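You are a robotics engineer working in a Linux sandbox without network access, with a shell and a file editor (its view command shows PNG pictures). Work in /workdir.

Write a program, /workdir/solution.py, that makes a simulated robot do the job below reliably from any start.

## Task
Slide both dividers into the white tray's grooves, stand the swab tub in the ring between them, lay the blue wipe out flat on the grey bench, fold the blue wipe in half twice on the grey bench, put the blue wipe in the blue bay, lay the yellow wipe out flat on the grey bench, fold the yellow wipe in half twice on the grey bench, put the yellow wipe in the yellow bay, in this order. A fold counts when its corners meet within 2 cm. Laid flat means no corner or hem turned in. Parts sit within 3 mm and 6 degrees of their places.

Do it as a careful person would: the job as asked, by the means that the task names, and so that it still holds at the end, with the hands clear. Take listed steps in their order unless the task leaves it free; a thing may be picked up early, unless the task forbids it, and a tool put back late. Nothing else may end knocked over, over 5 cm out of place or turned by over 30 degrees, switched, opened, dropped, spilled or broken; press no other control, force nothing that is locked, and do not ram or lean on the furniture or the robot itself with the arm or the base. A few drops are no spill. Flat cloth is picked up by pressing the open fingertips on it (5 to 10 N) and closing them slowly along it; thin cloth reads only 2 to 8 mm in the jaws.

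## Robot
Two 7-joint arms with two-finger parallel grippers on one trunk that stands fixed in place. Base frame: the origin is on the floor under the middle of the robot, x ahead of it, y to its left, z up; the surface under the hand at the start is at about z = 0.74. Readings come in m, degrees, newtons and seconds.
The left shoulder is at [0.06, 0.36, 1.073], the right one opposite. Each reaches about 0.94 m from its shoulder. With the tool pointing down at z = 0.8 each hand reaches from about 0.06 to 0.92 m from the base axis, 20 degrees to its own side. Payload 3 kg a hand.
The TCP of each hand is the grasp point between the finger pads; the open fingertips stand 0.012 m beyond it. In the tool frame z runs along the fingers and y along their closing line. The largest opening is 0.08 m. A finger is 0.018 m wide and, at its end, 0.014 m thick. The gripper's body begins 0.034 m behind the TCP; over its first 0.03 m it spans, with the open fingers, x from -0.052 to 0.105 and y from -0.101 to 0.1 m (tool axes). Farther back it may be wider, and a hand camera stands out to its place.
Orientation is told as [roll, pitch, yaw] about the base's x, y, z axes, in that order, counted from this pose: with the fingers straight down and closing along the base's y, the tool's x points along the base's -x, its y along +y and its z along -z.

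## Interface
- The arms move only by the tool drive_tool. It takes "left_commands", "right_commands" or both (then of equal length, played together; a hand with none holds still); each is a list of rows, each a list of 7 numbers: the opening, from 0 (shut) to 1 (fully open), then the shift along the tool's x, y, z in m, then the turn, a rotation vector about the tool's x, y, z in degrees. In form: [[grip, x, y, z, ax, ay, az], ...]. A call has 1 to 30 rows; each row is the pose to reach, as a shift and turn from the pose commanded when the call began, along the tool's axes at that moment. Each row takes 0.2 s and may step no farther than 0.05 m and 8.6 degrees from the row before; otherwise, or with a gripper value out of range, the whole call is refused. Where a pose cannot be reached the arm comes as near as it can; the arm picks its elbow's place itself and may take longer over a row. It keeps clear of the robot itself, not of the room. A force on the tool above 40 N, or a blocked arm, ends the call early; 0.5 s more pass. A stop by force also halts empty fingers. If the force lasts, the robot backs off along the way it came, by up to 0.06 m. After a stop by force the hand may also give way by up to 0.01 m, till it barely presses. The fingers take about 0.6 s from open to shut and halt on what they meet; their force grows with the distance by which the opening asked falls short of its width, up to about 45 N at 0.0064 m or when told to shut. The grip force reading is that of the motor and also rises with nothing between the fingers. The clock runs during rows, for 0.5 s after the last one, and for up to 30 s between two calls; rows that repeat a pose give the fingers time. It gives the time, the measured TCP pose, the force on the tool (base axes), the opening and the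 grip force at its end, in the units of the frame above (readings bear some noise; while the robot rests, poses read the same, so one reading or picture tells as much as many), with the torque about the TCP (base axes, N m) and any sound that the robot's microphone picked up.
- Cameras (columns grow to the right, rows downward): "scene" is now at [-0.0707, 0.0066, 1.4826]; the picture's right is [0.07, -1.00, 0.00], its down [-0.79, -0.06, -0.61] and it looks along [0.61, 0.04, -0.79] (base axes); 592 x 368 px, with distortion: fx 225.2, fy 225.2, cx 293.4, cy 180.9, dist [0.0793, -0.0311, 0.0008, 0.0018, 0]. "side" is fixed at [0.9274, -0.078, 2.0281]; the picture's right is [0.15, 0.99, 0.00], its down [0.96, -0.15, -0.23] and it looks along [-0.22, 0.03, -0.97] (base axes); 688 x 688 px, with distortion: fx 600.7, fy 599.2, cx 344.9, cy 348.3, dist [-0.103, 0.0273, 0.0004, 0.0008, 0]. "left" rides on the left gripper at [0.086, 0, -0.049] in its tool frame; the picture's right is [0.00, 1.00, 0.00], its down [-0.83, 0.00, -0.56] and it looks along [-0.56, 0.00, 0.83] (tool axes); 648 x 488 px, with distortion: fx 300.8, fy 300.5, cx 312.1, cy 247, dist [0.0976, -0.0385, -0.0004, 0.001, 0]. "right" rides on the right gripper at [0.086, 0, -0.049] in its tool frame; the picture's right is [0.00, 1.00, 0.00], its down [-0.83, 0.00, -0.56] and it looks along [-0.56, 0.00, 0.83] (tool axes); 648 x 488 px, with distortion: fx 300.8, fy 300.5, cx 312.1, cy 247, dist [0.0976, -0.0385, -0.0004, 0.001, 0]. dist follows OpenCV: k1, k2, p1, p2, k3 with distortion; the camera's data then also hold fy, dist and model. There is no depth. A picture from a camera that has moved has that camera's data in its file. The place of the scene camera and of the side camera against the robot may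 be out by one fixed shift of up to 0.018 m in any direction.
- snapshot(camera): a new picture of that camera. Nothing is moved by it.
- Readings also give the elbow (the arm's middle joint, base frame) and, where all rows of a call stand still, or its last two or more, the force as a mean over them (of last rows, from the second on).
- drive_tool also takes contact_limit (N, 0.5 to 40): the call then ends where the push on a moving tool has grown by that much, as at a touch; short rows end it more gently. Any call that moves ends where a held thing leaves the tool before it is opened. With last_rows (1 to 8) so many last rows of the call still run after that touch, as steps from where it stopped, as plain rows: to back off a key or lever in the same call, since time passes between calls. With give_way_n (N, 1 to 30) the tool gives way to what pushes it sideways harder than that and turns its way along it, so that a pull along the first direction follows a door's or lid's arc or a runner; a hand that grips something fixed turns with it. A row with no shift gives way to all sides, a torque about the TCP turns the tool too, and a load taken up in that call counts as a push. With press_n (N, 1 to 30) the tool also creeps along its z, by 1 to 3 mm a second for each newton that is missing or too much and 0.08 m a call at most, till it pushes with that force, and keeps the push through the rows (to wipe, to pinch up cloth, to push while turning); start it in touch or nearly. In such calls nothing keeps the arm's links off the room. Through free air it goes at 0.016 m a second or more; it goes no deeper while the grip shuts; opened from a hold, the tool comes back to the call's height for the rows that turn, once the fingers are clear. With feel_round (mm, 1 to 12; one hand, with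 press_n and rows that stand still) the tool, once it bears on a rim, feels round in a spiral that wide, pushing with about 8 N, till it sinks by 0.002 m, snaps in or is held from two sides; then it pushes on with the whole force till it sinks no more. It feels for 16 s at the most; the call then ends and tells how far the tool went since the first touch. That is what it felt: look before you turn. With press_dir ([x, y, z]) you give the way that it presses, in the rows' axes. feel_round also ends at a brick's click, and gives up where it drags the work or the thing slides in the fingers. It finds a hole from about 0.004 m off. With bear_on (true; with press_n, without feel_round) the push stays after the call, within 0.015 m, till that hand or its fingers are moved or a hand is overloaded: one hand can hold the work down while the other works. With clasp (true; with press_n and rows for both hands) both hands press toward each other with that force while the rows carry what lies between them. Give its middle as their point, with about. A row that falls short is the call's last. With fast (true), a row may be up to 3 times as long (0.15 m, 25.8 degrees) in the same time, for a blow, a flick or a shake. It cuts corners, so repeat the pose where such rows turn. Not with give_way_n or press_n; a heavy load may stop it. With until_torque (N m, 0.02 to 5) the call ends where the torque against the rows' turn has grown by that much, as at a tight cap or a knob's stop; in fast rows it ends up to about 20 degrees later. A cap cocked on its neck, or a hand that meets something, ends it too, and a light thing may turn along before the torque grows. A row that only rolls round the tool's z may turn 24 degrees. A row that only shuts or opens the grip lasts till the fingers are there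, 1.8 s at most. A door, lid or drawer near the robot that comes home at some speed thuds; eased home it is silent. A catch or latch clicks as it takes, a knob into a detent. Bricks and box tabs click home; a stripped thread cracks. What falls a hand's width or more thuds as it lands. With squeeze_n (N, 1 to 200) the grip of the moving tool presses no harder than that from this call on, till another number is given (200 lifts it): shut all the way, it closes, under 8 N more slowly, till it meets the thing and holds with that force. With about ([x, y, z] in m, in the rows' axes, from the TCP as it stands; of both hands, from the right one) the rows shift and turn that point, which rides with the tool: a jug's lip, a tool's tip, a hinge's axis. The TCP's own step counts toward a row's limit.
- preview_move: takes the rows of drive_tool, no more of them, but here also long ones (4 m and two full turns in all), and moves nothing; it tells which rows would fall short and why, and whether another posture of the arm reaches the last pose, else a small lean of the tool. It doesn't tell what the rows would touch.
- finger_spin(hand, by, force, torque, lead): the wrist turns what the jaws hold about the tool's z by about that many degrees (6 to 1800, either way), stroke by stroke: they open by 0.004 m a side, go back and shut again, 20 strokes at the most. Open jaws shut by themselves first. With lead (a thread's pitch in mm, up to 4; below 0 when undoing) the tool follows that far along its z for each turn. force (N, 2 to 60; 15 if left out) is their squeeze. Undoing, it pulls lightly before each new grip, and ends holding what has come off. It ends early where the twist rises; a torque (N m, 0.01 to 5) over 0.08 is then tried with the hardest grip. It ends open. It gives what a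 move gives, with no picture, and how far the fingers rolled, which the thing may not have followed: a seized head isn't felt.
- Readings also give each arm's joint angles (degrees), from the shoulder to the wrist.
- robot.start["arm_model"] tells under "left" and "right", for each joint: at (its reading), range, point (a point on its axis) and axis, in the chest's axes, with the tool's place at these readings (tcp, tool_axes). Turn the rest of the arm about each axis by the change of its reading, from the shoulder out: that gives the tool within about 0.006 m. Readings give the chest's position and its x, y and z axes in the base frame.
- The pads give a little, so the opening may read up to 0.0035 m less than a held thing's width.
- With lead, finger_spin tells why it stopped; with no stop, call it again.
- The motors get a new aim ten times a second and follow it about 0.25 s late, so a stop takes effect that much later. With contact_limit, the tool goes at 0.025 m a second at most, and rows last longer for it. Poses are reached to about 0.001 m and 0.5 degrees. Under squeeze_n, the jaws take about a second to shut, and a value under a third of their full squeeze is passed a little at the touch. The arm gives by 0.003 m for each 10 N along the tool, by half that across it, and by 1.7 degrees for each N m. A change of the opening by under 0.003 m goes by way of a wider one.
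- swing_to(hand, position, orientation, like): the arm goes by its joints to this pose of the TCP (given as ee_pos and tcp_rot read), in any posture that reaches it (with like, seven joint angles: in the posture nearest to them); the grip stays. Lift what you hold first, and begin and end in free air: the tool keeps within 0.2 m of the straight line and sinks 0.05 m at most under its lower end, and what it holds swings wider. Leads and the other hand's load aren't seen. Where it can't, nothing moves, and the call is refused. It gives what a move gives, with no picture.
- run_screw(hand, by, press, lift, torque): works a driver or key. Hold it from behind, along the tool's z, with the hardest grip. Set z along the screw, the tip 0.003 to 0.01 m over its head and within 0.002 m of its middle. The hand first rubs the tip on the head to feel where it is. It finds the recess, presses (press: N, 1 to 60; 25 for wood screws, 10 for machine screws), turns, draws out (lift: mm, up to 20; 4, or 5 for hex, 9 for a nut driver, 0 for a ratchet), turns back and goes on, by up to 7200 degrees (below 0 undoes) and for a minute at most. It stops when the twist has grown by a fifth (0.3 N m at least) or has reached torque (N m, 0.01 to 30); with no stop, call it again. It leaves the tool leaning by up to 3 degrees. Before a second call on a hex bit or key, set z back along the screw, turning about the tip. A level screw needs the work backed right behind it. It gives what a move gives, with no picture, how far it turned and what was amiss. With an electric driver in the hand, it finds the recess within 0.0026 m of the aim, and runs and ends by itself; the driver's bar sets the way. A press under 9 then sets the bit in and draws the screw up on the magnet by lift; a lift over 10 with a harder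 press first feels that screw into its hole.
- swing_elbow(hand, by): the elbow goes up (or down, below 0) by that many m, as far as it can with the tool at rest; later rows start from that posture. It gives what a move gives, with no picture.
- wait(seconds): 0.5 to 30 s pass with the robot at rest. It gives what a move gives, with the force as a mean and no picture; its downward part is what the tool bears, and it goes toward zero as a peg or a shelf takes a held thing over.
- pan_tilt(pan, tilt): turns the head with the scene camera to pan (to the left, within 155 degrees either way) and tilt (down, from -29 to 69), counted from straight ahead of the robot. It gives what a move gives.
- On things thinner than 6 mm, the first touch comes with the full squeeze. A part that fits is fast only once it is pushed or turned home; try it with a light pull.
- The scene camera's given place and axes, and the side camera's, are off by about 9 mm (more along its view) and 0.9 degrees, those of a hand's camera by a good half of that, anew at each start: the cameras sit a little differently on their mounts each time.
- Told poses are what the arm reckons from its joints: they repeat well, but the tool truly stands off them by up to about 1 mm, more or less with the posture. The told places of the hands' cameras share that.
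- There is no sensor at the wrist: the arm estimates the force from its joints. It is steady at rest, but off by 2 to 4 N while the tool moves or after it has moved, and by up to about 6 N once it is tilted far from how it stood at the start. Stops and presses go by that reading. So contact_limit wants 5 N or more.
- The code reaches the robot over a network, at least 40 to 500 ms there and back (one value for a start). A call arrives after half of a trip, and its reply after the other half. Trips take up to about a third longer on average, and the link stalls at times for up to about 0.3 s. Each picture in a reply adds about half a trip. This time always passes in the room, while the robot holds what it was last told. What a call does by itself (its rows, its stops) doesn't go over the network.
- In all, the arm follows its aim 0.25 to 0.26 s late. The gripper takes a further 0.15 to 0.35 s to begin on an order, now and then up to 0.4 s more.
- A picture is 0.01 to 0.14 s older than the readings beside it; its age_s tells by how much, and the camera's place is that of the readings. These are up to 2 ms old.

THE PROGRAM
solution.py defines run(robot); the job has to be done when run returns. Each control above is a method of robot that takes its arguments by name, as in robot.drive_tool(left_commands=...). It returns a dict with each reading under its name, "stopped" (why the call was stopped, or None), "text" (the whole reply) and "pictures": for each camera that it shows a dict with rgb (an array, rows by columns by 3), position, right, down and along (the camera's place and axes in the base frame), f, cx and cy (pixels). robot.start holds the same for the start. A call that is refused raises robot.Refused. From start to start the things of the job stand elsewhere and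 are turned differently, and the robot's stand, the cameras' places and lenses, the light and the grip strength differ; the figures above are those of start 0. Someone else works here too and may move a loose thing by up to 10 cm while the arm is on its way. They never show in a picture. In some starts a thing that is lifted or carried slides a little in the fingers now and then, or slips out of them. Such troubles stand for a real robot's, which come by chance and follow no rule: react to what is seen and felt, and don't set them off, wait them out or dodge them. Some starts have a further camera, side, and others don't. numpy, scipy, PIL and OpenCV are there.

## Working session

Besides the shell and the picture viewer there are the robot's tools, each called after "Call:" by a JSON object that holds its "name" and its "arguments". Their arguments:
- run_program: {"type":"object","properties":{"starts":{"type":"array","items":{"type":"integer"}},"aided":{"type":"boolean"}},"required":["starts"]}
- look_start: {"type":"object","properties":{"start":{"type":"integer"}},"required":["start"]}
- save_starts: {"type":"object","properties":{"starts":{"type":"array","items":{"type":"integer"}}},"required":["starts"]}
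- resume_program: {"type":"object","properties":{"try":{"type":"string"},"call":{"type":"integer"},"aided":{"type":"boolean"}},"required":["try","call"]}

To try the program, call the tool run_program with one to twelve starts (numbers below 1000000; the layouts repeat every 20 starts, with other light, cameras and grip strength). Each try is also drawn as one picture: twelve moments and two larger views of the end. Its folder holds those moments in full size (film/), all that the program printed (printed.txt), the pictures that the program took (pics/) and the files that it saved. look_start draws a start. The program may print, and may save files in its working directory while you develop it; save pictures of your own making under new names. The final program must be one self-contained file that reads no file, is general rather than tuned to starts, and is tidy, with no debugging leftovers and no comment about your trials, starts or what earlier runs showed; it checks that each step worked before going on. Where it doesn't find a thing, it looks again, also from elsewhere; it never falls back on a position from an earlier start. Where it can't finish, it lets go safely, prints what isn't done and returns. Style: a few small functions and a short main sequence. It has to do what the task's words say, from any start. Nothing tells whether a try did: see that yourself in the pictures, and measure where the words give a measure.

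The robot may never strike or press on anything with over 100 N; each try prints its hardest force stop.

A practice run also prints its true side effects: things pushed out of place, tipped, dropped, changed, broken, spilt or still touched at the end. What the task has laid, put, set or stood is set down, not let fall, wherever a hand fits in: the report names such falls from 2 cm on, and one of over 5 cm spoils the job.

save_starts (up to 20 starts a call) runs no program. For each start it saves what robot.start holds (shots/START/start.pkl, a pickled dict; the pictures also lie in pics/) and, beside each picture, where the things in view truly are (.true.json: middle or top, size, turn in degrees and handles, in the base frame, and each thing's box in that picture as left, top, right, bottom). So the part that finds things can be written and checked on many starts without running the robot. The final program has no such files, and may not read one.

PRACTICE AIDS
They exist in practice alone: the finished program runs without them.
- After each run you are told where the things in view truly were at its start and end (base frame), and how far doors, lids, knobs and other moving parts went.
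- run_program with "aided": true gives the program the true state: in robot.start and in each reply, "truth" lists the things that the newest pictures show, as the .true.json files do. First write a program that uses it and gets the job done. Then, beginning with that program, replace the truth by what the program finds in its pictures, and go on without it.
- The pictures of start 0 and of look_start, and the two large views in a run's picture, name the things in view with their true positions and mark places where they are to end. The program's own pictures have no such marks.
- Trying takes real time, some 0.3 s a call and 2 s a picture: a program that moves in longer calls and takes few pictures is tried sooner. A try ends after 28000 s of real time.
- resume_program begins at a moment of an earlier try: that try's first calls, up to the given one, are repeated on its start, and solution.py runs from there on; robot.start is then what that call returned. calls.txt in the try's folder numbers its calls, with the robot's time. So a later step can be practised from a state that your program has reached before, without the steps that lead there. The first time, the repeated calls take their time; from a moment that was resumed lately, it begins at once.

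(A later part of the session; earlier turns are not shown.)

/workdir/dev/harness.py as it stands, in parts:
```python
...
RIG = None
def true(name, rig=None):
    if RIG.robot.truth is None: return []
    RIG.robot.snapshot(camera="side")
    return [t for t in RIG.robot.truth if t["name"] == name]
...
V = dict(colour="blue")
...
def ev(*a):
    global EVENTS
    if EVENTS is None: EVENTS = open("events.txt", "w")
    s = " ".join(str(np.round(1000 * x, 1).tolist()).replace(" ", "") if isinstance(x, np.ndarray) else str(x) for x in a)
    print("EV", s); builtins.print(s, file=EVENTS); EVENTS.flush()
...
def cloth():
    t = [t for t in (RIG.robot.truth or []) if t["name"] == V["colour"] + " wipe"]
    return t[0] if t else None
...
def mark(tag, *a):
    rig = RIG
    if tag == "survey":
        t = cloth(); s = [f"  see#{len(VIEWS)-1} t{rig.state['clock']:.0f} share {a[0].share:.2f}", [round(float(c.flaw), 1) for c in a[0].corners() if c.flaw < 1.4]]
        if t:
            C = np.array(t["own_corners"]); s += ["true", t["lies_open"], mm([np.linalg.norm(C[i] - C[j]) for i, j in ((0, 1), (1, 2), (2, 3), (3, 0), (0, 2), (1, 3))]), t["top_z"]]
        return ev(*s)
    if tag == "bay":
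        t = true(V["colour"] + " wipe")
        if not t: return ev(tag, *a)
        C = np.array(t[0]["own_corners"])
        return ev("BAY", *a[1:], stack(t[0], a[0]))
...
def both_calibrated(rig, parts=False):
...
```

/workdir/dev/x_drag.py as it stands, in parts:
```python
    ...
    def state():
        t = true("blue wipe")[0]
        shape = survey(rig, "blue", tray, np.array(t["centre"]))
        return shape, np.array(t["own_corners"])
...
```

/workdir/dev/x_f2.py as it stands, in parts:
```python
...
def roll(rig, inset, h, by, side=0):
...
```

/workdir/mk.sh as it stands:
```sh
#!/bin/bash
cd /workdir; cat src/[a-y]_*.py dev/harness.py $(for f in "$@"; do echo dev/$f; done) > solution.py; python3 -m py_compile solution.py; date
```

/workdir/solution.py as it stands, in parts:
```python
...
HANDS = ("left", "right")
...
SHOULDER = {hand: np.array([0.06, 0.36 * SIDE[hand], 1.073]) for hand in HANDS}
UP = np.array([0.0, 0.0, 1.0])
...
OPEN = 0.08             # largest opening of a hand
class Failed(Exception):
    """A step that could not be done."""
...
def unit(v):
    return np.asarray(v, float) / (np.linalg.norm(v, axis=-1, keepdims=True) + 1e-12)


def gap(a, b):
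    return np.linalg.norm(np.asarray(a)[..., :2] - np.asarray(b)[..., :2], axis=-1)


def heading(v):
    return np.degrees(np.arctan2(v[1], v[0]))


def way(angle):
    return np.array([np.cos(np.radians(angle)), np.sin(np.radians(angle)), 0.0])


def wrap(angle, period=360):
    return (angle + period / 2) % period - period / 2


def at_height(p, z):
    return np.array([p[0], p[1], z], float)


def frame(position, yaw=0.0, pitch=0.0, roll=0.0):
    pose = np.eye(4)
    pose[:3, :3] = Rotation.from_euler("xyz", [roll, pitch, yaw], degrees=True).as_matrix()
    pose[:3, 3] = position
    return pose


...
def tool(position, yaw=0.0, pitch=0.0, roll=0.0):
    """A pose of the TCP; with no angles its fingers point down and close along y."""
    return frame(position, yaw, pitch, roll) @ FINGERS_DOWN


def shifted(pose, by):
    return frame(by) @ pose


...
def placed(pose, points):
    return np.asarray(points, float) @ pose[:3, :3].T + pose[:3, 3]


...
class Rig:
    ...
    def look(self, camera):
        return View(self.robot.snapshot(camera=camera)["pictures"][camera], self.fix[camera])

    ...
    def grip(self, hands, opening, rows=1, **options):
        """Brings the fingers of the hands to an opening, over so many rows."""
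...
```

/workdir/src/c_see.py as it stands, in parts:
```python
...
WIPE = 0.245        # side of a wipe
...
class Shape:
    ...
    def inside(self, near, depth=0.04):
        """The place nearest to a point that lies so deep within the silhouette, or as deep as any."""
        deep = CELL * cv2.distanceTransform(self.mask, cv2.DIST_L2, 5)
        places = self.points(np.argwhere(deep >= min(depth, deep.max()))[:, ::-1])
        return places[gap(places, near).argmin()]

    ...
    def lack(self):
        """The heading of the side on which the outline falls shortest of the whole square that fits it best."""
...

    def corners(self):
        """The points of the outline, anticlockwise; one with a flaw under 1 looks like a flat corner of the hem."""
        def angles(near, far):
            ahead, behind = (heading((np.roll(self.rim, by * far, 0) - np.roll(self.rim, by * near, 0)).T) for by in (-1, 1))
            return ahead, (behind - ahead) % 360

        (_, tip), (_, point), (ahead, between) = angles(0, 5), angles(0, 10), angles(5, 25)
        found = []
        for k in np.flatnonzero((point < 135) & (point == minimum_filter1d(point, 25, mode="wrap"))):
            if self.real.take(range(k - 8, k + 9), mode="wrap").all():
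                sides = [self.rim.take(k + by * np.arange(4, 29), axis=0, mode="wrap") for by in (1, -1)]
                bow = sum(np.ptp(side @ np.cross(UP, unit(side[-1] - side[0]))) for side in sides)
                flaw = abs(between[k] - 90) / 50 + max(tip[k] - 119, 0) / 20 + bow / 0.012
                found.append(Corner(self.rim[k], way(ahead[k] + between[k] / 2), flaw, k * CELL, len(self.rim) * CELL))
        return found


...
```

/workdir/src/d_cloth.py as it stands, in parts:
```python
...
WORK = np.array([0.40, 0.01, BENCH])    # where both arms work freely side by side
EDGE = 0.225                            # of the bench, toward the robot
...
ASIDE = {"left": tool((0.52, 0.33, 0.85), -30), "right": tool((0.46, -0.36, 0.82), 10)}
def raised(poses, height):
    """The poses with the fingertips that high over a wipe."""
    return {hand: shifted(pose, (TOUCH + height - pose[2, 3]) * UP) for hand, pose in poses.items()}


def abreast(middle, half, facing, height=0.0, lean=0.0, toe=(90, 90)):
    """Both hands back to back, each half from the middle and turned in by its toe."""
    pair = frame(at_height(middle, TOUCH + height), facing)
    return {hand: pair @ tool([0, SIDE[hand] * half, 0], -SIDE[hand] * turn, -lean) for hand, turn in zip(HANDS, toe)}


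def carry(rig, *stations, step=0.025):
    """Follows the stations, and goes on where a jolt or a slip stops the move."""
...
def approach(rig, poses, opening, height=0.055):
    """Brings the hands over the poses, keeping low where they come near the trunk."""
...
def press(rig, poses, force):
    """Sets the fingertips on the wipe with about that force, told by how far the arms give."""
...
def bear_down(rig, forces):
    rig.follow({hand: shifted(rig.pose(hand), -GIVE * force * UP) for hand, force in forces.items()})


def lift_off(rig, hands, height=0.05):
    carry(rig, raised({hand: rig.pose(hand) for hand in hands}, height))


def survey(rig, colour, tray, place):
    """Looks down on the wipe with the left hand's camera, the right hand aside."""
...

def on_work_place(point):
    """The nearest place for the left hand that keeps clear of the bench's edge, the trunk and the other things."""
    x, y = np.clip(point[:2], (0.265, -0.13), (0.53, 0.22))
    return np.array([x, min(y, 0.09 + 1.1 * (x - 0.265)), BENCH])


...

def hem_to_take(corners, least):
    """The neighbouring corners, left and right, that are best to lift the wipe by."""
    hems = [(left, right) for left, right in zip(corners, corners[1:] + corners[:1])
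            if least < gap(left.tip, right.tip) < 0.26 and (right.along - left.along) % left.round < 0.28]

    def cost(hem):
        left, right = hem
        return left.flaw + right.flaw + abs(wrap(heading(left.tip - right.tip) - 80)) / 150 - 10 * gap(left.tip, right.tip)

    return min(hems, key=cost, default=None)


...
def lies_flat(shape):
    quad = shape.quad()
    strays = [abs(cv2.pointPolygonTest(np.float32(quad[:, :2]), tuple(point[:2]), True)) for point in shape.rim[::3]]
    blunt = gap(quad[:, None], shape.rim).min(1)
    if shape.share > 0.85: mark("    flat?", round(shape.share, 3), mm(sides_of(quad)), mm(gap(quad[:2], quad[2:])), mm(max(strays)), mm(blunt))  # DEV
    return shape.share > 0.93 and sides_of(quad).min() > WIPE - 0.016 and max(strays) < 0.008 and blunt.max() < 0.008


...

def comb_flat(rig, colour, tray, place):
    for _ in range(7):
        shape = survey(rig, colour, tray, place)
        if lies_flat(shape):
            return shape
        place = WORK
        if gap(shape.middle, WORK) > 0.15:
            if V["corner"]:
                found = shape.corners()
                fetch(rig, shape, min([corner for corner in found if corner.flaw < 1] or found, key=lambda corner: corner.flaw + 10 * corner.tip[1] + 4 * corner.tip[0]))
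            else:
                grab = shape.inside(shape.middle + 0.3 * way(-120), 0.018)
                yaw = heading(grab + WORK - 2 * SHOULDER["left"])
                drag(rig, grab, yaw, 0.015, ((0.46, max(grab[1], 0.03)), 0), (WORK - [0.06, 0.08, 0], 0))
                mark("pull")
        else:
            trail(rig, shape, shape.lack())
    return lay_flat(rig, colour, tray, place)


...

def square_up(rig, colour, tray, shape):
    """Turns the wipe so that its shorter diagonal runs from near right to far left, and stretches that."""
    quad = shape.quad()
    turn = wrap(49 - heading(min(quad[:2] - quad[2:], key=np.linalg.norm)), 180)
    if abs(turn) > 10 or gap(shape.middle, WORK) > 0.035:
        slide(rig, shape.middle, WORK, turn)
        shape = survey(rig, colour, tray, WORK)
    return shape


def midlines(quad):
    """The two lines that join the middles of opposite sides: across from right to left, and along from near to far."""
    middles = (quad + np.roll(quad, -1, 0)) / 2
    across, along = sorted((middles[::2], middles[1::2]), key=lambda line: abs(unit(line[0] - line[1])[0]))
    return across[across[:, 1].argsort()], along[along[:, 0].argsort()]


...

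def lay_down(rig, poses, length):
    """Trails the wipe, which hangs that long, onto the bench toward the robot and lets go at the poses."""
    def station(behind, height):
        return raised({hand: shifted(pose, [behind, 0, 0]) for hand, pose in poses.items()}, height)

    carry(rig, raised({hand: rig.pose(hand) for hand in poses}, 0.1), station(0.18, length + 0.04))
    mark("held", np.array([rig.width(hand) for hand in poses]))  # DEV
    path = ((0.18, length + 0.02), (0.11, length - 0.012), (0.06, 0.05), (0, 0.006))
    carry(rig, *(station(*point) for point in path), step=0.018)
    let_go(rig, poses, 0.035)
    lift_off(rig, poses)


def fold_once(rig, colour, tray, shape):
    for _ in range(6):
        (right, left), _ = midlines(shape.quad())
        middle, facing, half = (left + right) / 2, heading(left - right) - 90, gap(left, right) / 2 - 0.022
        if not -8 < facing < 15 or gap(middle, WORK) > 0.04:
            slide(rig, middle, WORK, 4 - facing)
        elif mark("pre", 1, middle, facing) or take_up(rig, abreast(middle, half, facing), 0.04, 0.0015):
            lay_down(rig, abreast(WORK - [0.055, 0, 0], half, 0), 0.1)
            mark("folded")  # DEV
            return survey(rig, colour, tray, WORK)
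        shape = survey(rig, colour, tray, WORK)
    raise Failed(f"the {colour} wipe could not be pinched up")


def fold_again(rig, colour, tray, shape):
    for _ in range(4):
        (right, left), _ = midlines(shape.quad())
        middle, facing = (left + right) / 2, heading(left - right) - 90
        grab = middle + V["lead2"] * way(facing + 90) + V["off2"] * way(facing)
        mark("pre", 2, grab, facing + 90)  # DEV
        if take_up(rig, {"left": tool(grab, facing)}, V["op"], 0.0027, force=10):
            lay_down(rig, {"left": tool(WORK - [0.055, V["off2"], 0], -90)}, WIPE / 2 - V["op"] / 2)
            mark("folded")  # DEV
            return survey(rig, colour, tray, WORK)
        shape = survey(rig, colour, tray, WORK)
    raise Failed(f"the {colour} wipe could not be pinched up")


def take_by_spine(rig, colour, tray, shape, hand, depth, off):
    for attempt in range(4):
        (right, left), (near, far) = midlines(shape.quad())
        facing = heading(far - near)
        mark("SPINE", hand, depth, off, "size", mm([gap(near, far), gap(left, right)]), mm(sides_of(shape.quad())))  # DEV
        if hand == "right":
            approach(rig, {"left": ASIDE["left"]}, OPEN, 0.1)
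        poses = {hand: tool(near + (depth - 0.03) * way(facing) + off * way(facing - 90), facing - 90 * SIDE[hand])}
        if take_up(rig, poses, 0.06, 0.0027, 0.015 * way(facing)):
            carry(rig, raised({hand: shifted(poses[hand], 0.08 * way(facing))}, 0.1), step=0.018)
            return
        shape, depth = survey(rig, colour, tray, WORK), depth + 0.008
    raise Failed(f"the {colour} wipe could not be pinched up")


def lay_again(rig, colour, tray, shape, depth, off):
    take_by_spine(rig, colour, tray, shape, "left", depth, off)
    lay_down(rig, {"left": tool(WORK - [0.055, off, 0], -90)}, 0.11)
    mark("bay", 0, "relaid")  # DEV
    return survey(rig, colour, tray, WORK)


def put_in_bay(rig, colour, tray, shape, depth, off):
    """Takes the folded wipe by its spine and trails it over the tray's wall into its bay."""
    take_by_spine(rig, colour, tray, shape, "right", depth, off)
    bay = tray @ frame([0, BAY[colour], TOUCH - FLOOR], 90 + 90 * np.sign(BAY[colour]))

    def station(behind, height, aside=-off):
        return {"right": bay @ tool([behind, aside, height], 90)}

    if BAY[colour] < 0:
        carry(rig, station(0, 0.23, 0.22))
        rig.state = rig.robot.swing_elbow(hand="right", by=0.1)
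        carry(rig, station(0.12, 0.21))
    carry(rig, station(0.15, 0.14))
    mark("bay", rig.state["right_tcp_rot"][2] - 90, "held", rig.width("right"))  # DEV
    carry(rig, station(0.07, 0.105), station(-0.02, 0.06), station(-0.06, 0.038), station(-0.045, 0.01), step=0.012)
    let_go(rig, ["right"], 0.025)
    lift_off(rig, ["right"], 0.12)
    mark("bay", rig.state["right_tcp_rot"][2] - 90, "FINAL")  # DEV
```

View /workdir/v/a.png

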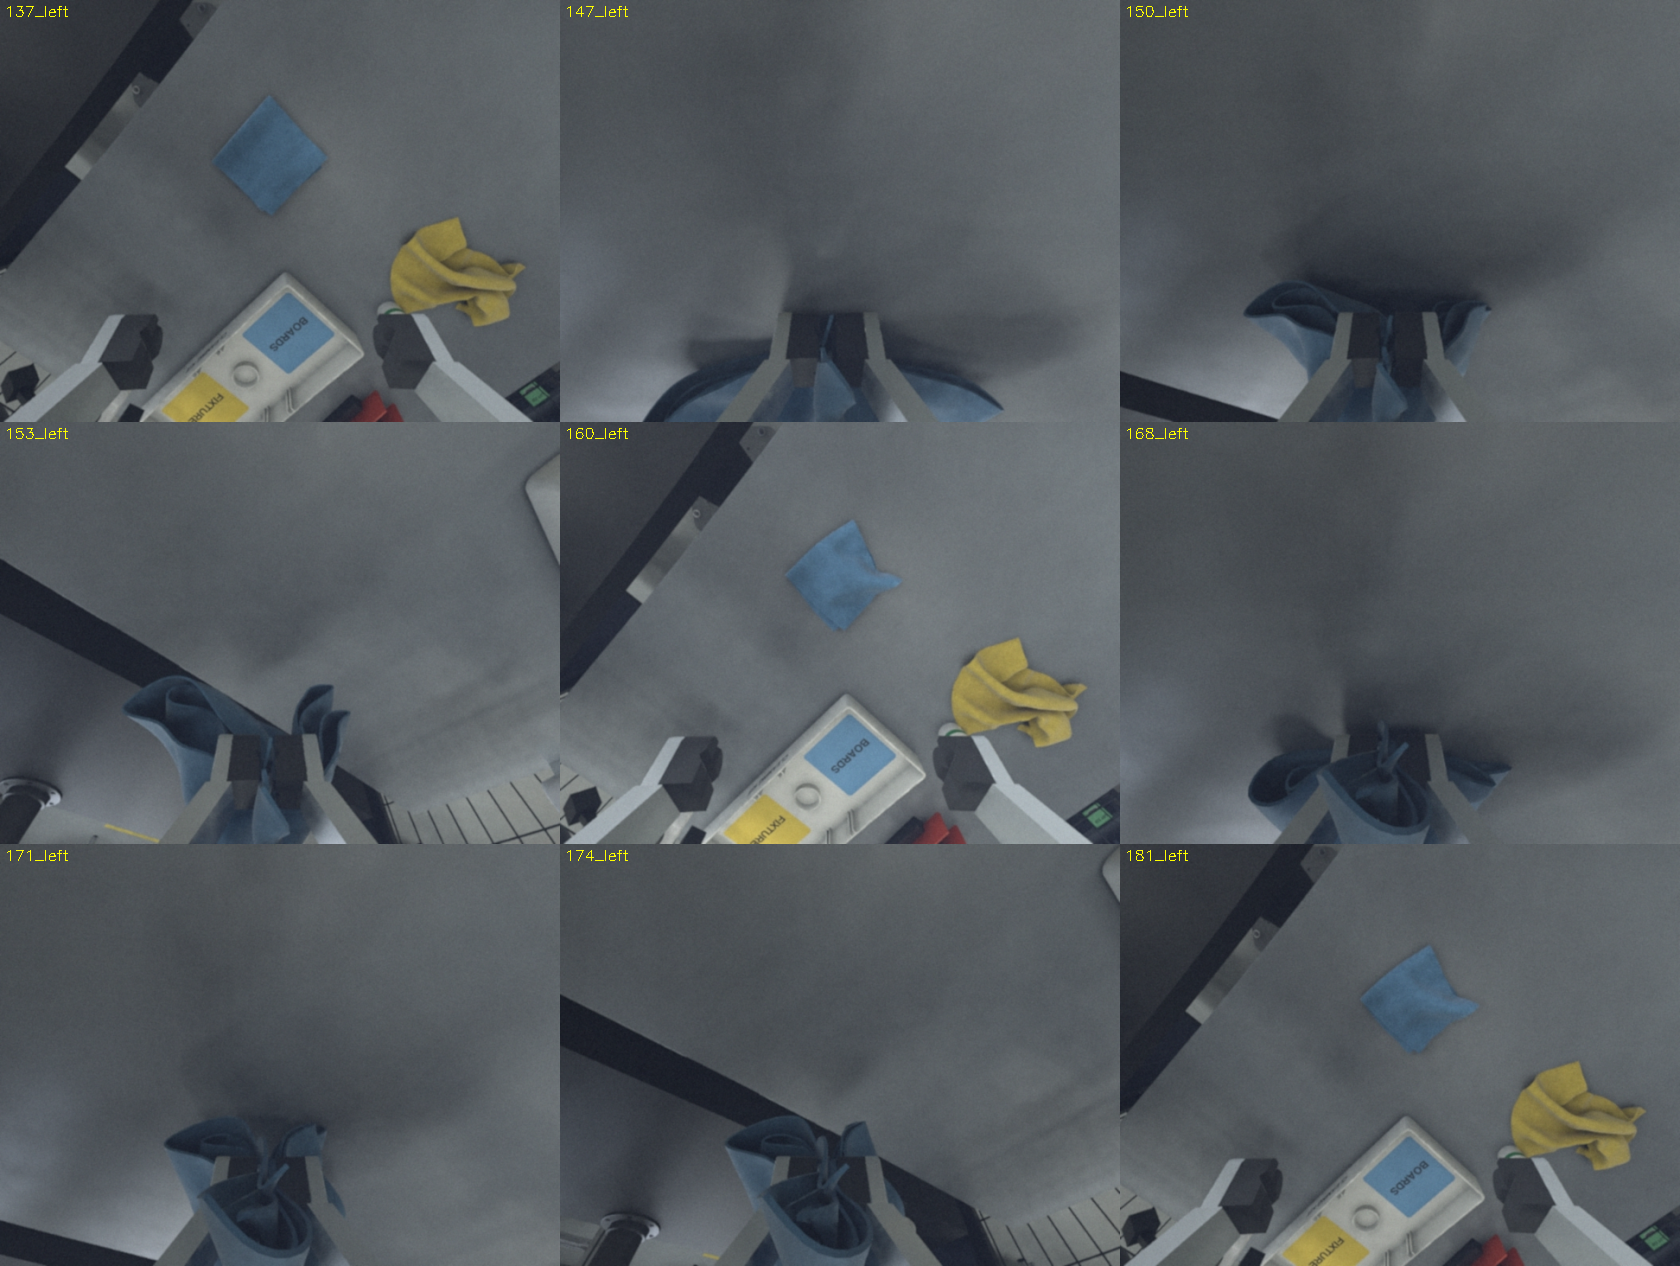

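```bash
cd /workdir && mkdir -p src_v2 && cp src/*.py src_v2/ && python3 - <<'E'
import re
s=open('src/d_cloth.py').read()
def cut(s,name):
    return re.sub(r'\ndef '+name+r'\(.*?(?=\n\ndef |\Z)\n?','',s,count=1,flags=re.S)
for n in ['pull','on_work_place','hem_to_take','spread','comb_flat','fetch','lay_flat','pinch','let_go','trail','square_up','take_up','lay_down','fold_once','fold_again','take_by_spine','lay_again','put_in_bay','drag','slide']:
    s=cut(s,n)
s=s.rstrip()+'''


def drag(rig, grab, yaw, opening, *path, hand="left"):
    """Presses the fingertips on the wipe and slides it along a path of places, each with a turn."""
    poses = {hand: tool(grab, yaw)}
    approach(rig, poses, opening, 0.07)
    press(rig, poses, 5)
    z = rig.place(hand)[2]
    carry(rig, *({hand: tool(at_height(goal, z), yaw + turn)} for goal, turn in path), step=0.02)
    lift_off(rig, poses, 0.07)


def slide(rig, grab, goal, turn, hand="left"):
    """Shifts and turns the wipe as a whole."""
    yaw = (heading(grab - SHOULDER[hand]) + heading(goal - SHOULDER[hand]) - turn) / 2
    drag(rig, grab, yaw, OPEN, (goal, turn), hand=hand)
    mark("slide", round(turn), round(gap(grab, goal), 2))  # DEV


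def fetch(rig, shape):
    """Slides the wipe to the work place, first toward the robot and so clear of the other wipe."""
    grab = shape.inside(shape.middle + 0.3 * way(-120), 0.018)
    yaw = heading(grab + WORK - 2 * SHOULDER["left"])
    drag(rig, grab, yaw, 0.015, ((0.46, max(grab[1], 0.03)), 0), (WORK - [0.06, 0.08, 0], 0))
    mark("fetch")  # DEV


def scrape(rig, shape, outward, behind):
    """Slides one side of the wipe over the bench's edge and back, which hangs and scrapes its folds out."""
    grab = shape.inside(shape.middle - behind * way(outward), 0.04 if shape.share > 0.6 else 0.025)
    turn = wrap(180 - outward)
    path = [(placed(frame(WORK, part), grab - shape.middle), part) for part in np.linspace(0, turn, 4)[1:]]
    y = path[-1][0][1]
    drag(rig, grab, -55 - turn / 2, 0.05 if shape.share > 0.6 else 0.02, *path, ((EDGE + 0.04, y), turn), ((WORK[0] + behind, y), turn))
    mark("scrape", round(outward), behind)  # DEV


def lay_flat(rig, colour, tray, place):
    """Brings the wipe to the work place and spreads it there, square to the robot; gives its shape."""
    share = 0
    for _ in range(14):
        shape, place = survey(rig, colour, tray, place), WORK
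        if gap(shape.middle, WORK) > 0.15:
            fetch(rig, shape)
        elif not lies_flat(shape):
            stalled = abs(shape.share - share) < 0.01
            scrape(rig, shape, shape.lack() + 90 * stalled, 0.06)
        else:
            quad = shape.quad()
            (right, left), _ = midlines(quad)
            if -8 < heading(left - right) - 90 < 15 and gap(shape.middle, WORK) < 0.035:
                return shape
            slide(rig, shape.middle, WORK, 94 - heading(left - right))
        share = shape.share
    raise Failed(f"the {colour} wipe could not be laid flat")


def pinch(rig, poses, force, still=(0, 0, 0), smooth=True):
    """Pinches up the wipe under each hand; a finger on the side that still points to stays in its place."""
    press(rig, poses, force)
    for _ in range(4):
        commands = {}
        count = max(2, int(max(rig.width(hand) for hand in poses) / 0.0032))
        for hand, pose in poses.items():
            width, side = rig.width(hand), np.round(pose[:3, 1] @ still)
            commands[hand + "_commands"] = [[width * (1 - k / count) / OPEN, 0.0002 * (k % 2), side * width / 2 * (k - 1) / count, 0, 0, 0, 0]
                                            for k in range(1, count + 1)]
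        if smooth:
            rig.state = rig.robot.drive_tool(**commands)
            rig.opening.update(dict.fromkeys(poses, 0.0))
        else:
            rig.grip(poses, 0.0, 4)
        if not rig.state["stopped"]:
            break
        bear_down(rig, dict.fromkeys(poses, force))
    rig.grip(poses, 0.0)
    return np.array([rig.width(hand) for hand in poses])


def let_go(rig, hands, opening):
    """Opens the fingers along the wipe, which smooths out the pinch."""
    rig.grip(hands, opening, 2)
    if rig.state["stopped"]:
        rig.grip(hands, opening)


def take_up(rig, poses, opening, least, inward=np.zeros(3), force=8, smooth=True):
    """Pinches the wipe and lifts it a little; lets go again unless each hold reads at least so thick."""
    approach(rig, poses, opening)
    widths = pinch(rig, poses, force, inward, smooth)
    lifted = raised({hand: shifted(pose, (opening / 2 + 0.012) * inward) for hand, pose in poses.items()}, 0.04)
    rec("shut", widths=widths, look=list(poses))  # DEV
    if widths.min() > least:
        carry(rig, lifted, step=0.012)
        if min(rig.width(hand) for hand in poses) > least:
            return True
        carry(rig, raised(poses, 0), step=0.012)
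    mark("missed", widths)  # DEV
    let_go(rig, poses, opening)
    lift_off(rig, poses)
    return False


def lay_down(rig, poses, length, back=way(0), iron=0):
    """Trails the wipe, which hangs that long, onto the bench and lets go at the poses."""
    def station(behind, height):
        return raised({hand: shifted(pose, behind * back) for hand, pose in poses.items()}, height)

    carry(rig, raised({hand: rig.pose(hand) for hand in poses}, 0.1), station(0.18, length + 0.04))
    rec("held", widths=np.array([rig.width(hand) for hand in poses]))  # DEV
    path = ((0.18, length + 0.02), (0.11, length - 0.012), (0.06, 0.05), (0, 0.006))
    carry(rig, *(station(*point) for point in path), step=0.018)
    let_go(rig, poses, 0.035)
    if iron:
        rec("open")  # DEV
        carry(rig, station(0, iron), station(-0.05, iron), step=0.008)
    lift_off(rig, poses)
'''
open('src/d_cloth.py','w').write(s)
c=open('src/c_see.py').read()
c=c[:c.index('\n    def corners(self)')]
open('src/c_see.py','w').write(c)
h=open('dev/harness.py').read()
h=h.replace(''', [round(float(c.flaw), 1) for c in a[0].corners() if c.flaw < 1.4]]''',']')
h+='''
RECS = []
def begin(kind, **par):
    RECS.append(dict(kind=kind, par=par, t=RIG.state["clock"], colour=V["colour"], cycle=V.get("cycle")))
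    return par
def rec(tag, shape=None, look=(), **kw):
    if not RECS: return
    for hand in look:
        if V.get("pics", 1): RIG.look(hand)
    if shape is None:
        t = true(V["colour"] + " wipe"); t = t[0] if t else None
    else:
        t = cloth(); kw.update(quad=shape.quad(), rim=np.float32(shape.rim[:, :2]), share=shape.share)
    if t: kw.update(C=np.array(t["own_corners"]), top=t["top_z"], open=t["lies_open"])
    RECS[-1][tag] = dict(kw, n=RIG.robot.n, poses={h: RIG.pose(h) for h in HANDS})
    RECS[-1]["order"] = V.get("order"); RECS[-1]["pairs"] = V.get("pairs")
    pickle.dump(RECS, open("recs.pkl", "wb"))
    return kw.get("C")
def worst(C):
    return max(np.linalg.norm(C[i] - C[j]) for i, j in combinations(range(4), 2))
def pair_up(C, mid, facing, n):
    d, e = way(facing), way(facing + 90)
    far = [i for i in range(4) if (C[i] - mid) @ d > 0]
    if len(far) != 2 or (far[0] - far[1]) % 2 == 0: V["pairs"] = None; return
    V["pairs"] = [(i, [j for j in ((i + 1) % 4, (i - 1) % 4) if j not in far][0]) for i in far]
    V["pairs"].sort(key=(lambda p: p[0] not in V.get("top", ())) if n == 2 else (lambda p: -C[p[0]] @ e))
    if n == 1: V["top"] = far
    else: (ot, ob), (it, ib) = V["pairs"]; V["order"] = [ot, it, ib, ob]
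'''
open('dev/harness.py','w').write(h)
E
cat > dev/x_b1.py <<'E'

def pick(*a):
    return a[RNG.integers(len(a))]

def fold_once(rig, colour, tray, shape):
    p = begin("F1", op=pick(0.028, 0.04), smooth=pick(0, 1, 1), iron=pick(0, 0.003))
    (right, left), _ = midlines(shape.quad())
    middle, facing, half = (left + right) / 2, heading(left - right) - 90, gap(left, right) / 2 - 0.022
    pair_up(rec("pre", shape, mid=middle, facing=facing), middle, facing, 1)
    if not take_up(rig, abreast(middle, half, facing), p["op"], 0.0015, smooth=p["smooth"]):
        return None
    lay_down(rig, abreast(WORK - [0.055, 0, 0], half, 0), 0.1, iron=p["iron"])
    shape = survey(rig, colour, tray, WORK)
    C = rec("post", shape)
    return shape if V["pairs"] and max(np.linalg.norm(C[i] - C[j]) for i, j in V["pairs"]) < 0.016 else None

def fold_again(rig, colour, tray, shape):
    classic = pick(0, 0, 1)
    p = begin("F2c", depth=pick(0.016, 0.022, 0.03), iron=pick(0, 0.005)) if classic else begin("F2", op=pick(0.055, 0.07), smooth=pick(0, 1, 1), iron=pick(0, 0.005), lead=pick(0.001, 0.004))
    for _ in range(3):
        across, along = sorted(midlines(shape.quad()), key=lambda line: gap(*line))
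        right, left = across[across[:, 1].argsort()]
        middle, facing = (left + right) / 2, heading(left - right) - 90
        if -8 < facing < 15 and gap(middle, WORK) < 0.04:
            break
        slide(rig, middle, WORK + [0.01, 0, 0], 4 - facing if abs(facing) < 60 else wrap(4 - facing + 90, 180) - 90)
        shape = survey(rig, colour, tray, WORK)
    half, d = max(gap(left, right) / 2 - 0.017, 0.046), way(facing)
    pair_up(rec("pre", shape, mid=middle, facing=facing), middle, facing, 2)
    if classic:
        quad = shape.quad()
        ends = [end[end[:, 1].argsort()] for end in np.split(quad[(quad @ d).argsort()], 2)]
        (near, f0), (far, f1) = [(end.mean(0), heading(end[1] - end[0]) - 90) for end in ends]
        opening = p["depth"] + 0.01
        at = far - (p["depth"] - opening / 2) * d
        approach(rig, abreast(at, half + 0.04, f1, lean=9), opening, 0.07)
        ok = take_up(rig, abreast(at, half, f1, lean=9), opening, 0.001, -d)
        if ok:
            end = near + 0.008 * d
            carry(rig, *(abreast(middle + x * d, half, facing, h, 9) for x, h in ((0.06, 0.075), (0.0, 0.085), (-0.06, 0.06))), abreast(end, half, f0, 0.012, 9), abreast(end, half, f0, 0.006, 9), step=0.015)
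            rec("held", widths=np.array([rig.width(hand) for hand in HANDS]), look=["right"])
            let_go(rig, HANDS, 0.035)
            if p["iron"]:
                rec("open")
                carry(rig, abreast(end, half, f0, p["iron"], 9), abreast(end - 0.035 * d, half, f0, p["iron"], 9), step=0.008)
            lift_off(rig, HANDS)
    else:
        approach(rig, abreast(middle, half + 0.04, facing, lean=9), p["op"])
        ok = take_up(rig, abreast(middle + p["lead"] * d, half, facing, lean=9), p["op"], 0.0027, force=9, smooth=p["smooth"])
        if ok:
            lay_down(rig, abreast(WORK - [0.055, 0, 0], half, 0, lean=9), WIPE / 2 - p["op"] / 2, iron=p["iron"])
    carry(rig, abreast(WORK, half + 0.05, 0, 0.06, 9))
    if not ok: return None
    shape = survey(rig, colour, tray, WORK)
    return shape if worst(rec("post", shape)) < 0.028 else None

def hop(rig, colour, tray, shape):
    side = pick("spine", "spine", "spine", "far", "hem")
    p = begin("hop", side=side, depth=pick(0.018, 0.026, 0.034), off=pick(0, 0.012) if side == "spine" else pick(0, 0.02))
    C = rec("pre", shape)
    quad = shape.quad(); quad = np.roll(quad, -gap(quad, C.mean(0)).argmin(), 0)
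    a, b = quad[list({"far": (0, 1), "hem": (0, 3), "spine": (3, 2)}[side])]
    inward = np.cross(UP, unit(a - b)); inward *= np.sign(inward @ (quad.mean(0) - a))
    yaw = 47 + wrap(heading(inward) + 90 - 47, 180)
    back = way(heading(inward) + 90 - yaw)
    opening = p["depth"] + 0.01
    poses = {"right": tool((a + b) / 2 + p["off"] * unit(a - b) + (p["depth"] - opening / 2) * inward, yaw)}
    approach(rig, {"left": ASIDE["left"]}, OPEN, 0.1)
    if take_up(rig, poses, opening, 0.002, inward):
        carry(rig, raised({"right": shifted(poses["right"], 0.08 * inward)}, 0.1), step=0.018)
        lay_down(rig, {"right": tool([0.345 if back[0] > 0 else 0.51, 0.03, 0], 90)}, 0.11, back)
    lift_off(rig, poses, 0.08)
    shape = survey(rig, colour, tray, WORK)
    return shape if worst(rec("post", shape)) < 0.028 else None

def experiment(rig):
    global RNG
    RNG = np.random.default_rng(int(np.asarray(rig.robot.start["pictures"]["scene"]["rgb"]).sum()) + 1)
    tray = both_calibrated(rig)
    colour = V["colour"] = "yellow"
    place = np.array(true(colour + " wipe")[0]["centre"])
    for V["cycle"] in range(20):
        if rig.state["clock"] > LIMIT - 130: break
        ev("CYCLE")
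        begin("flat")
        shape = lay_flat(rig, colour, tray, place); place = WORK
        rec("post", shape)
        for step in (fold_once, fold_again, hop, hop, hop, hop, hop):
            shape = step(rig, colour, tray, shape)
            if shape is None or rig.state["clock"] > LIMIT: break
LIMIT = 650
E
./mk.sh x_b1.py; python3 -m pyflakes solution.py 2>/dev/null | head; grep -n "^def " src/d_cloth.py | tr '\n' ' '
```

```text
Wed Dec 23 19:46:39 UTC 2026
12:def raised(poses, height): 17:def abreast(middle, half, facing, height=0.0, lean=0.0, toe=(90, 90)): 23:def carry(rig, *stations, step=0.025): 36:def approach(rig, poses, opening, height=0.055): 49:def press(rig, poses, force): 58:def bear_down(rig, forces): 62:def lift_off(rig, hands, height=0.05): 66:def survey(rig, colour, tray, place): 88:def sides_of(quad): 92:def lies_flat(shape): 100:def midlines(quad): 107:def drag(rig, grab, yaw, opening, *path, hand="left"): 117:def slide(rig, grab, goal, turn, hand="left"): 124:def fetch(rig, shape): 132:def scrape(rig, shape, outward, behind): 142:def lay_flat(rig, colour, tray, place): 162:def pinch(rig, poses, force, still=(0, 0, 0), smooth=True): 184:def let_go(rig, hands, opening): 191:def take_up(rig, poses, opening, least, inward=np.zeros(3), force=8, smooth=True): 208:def lay_down(rig, poses, length, back=way(0), iron=0): 
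```

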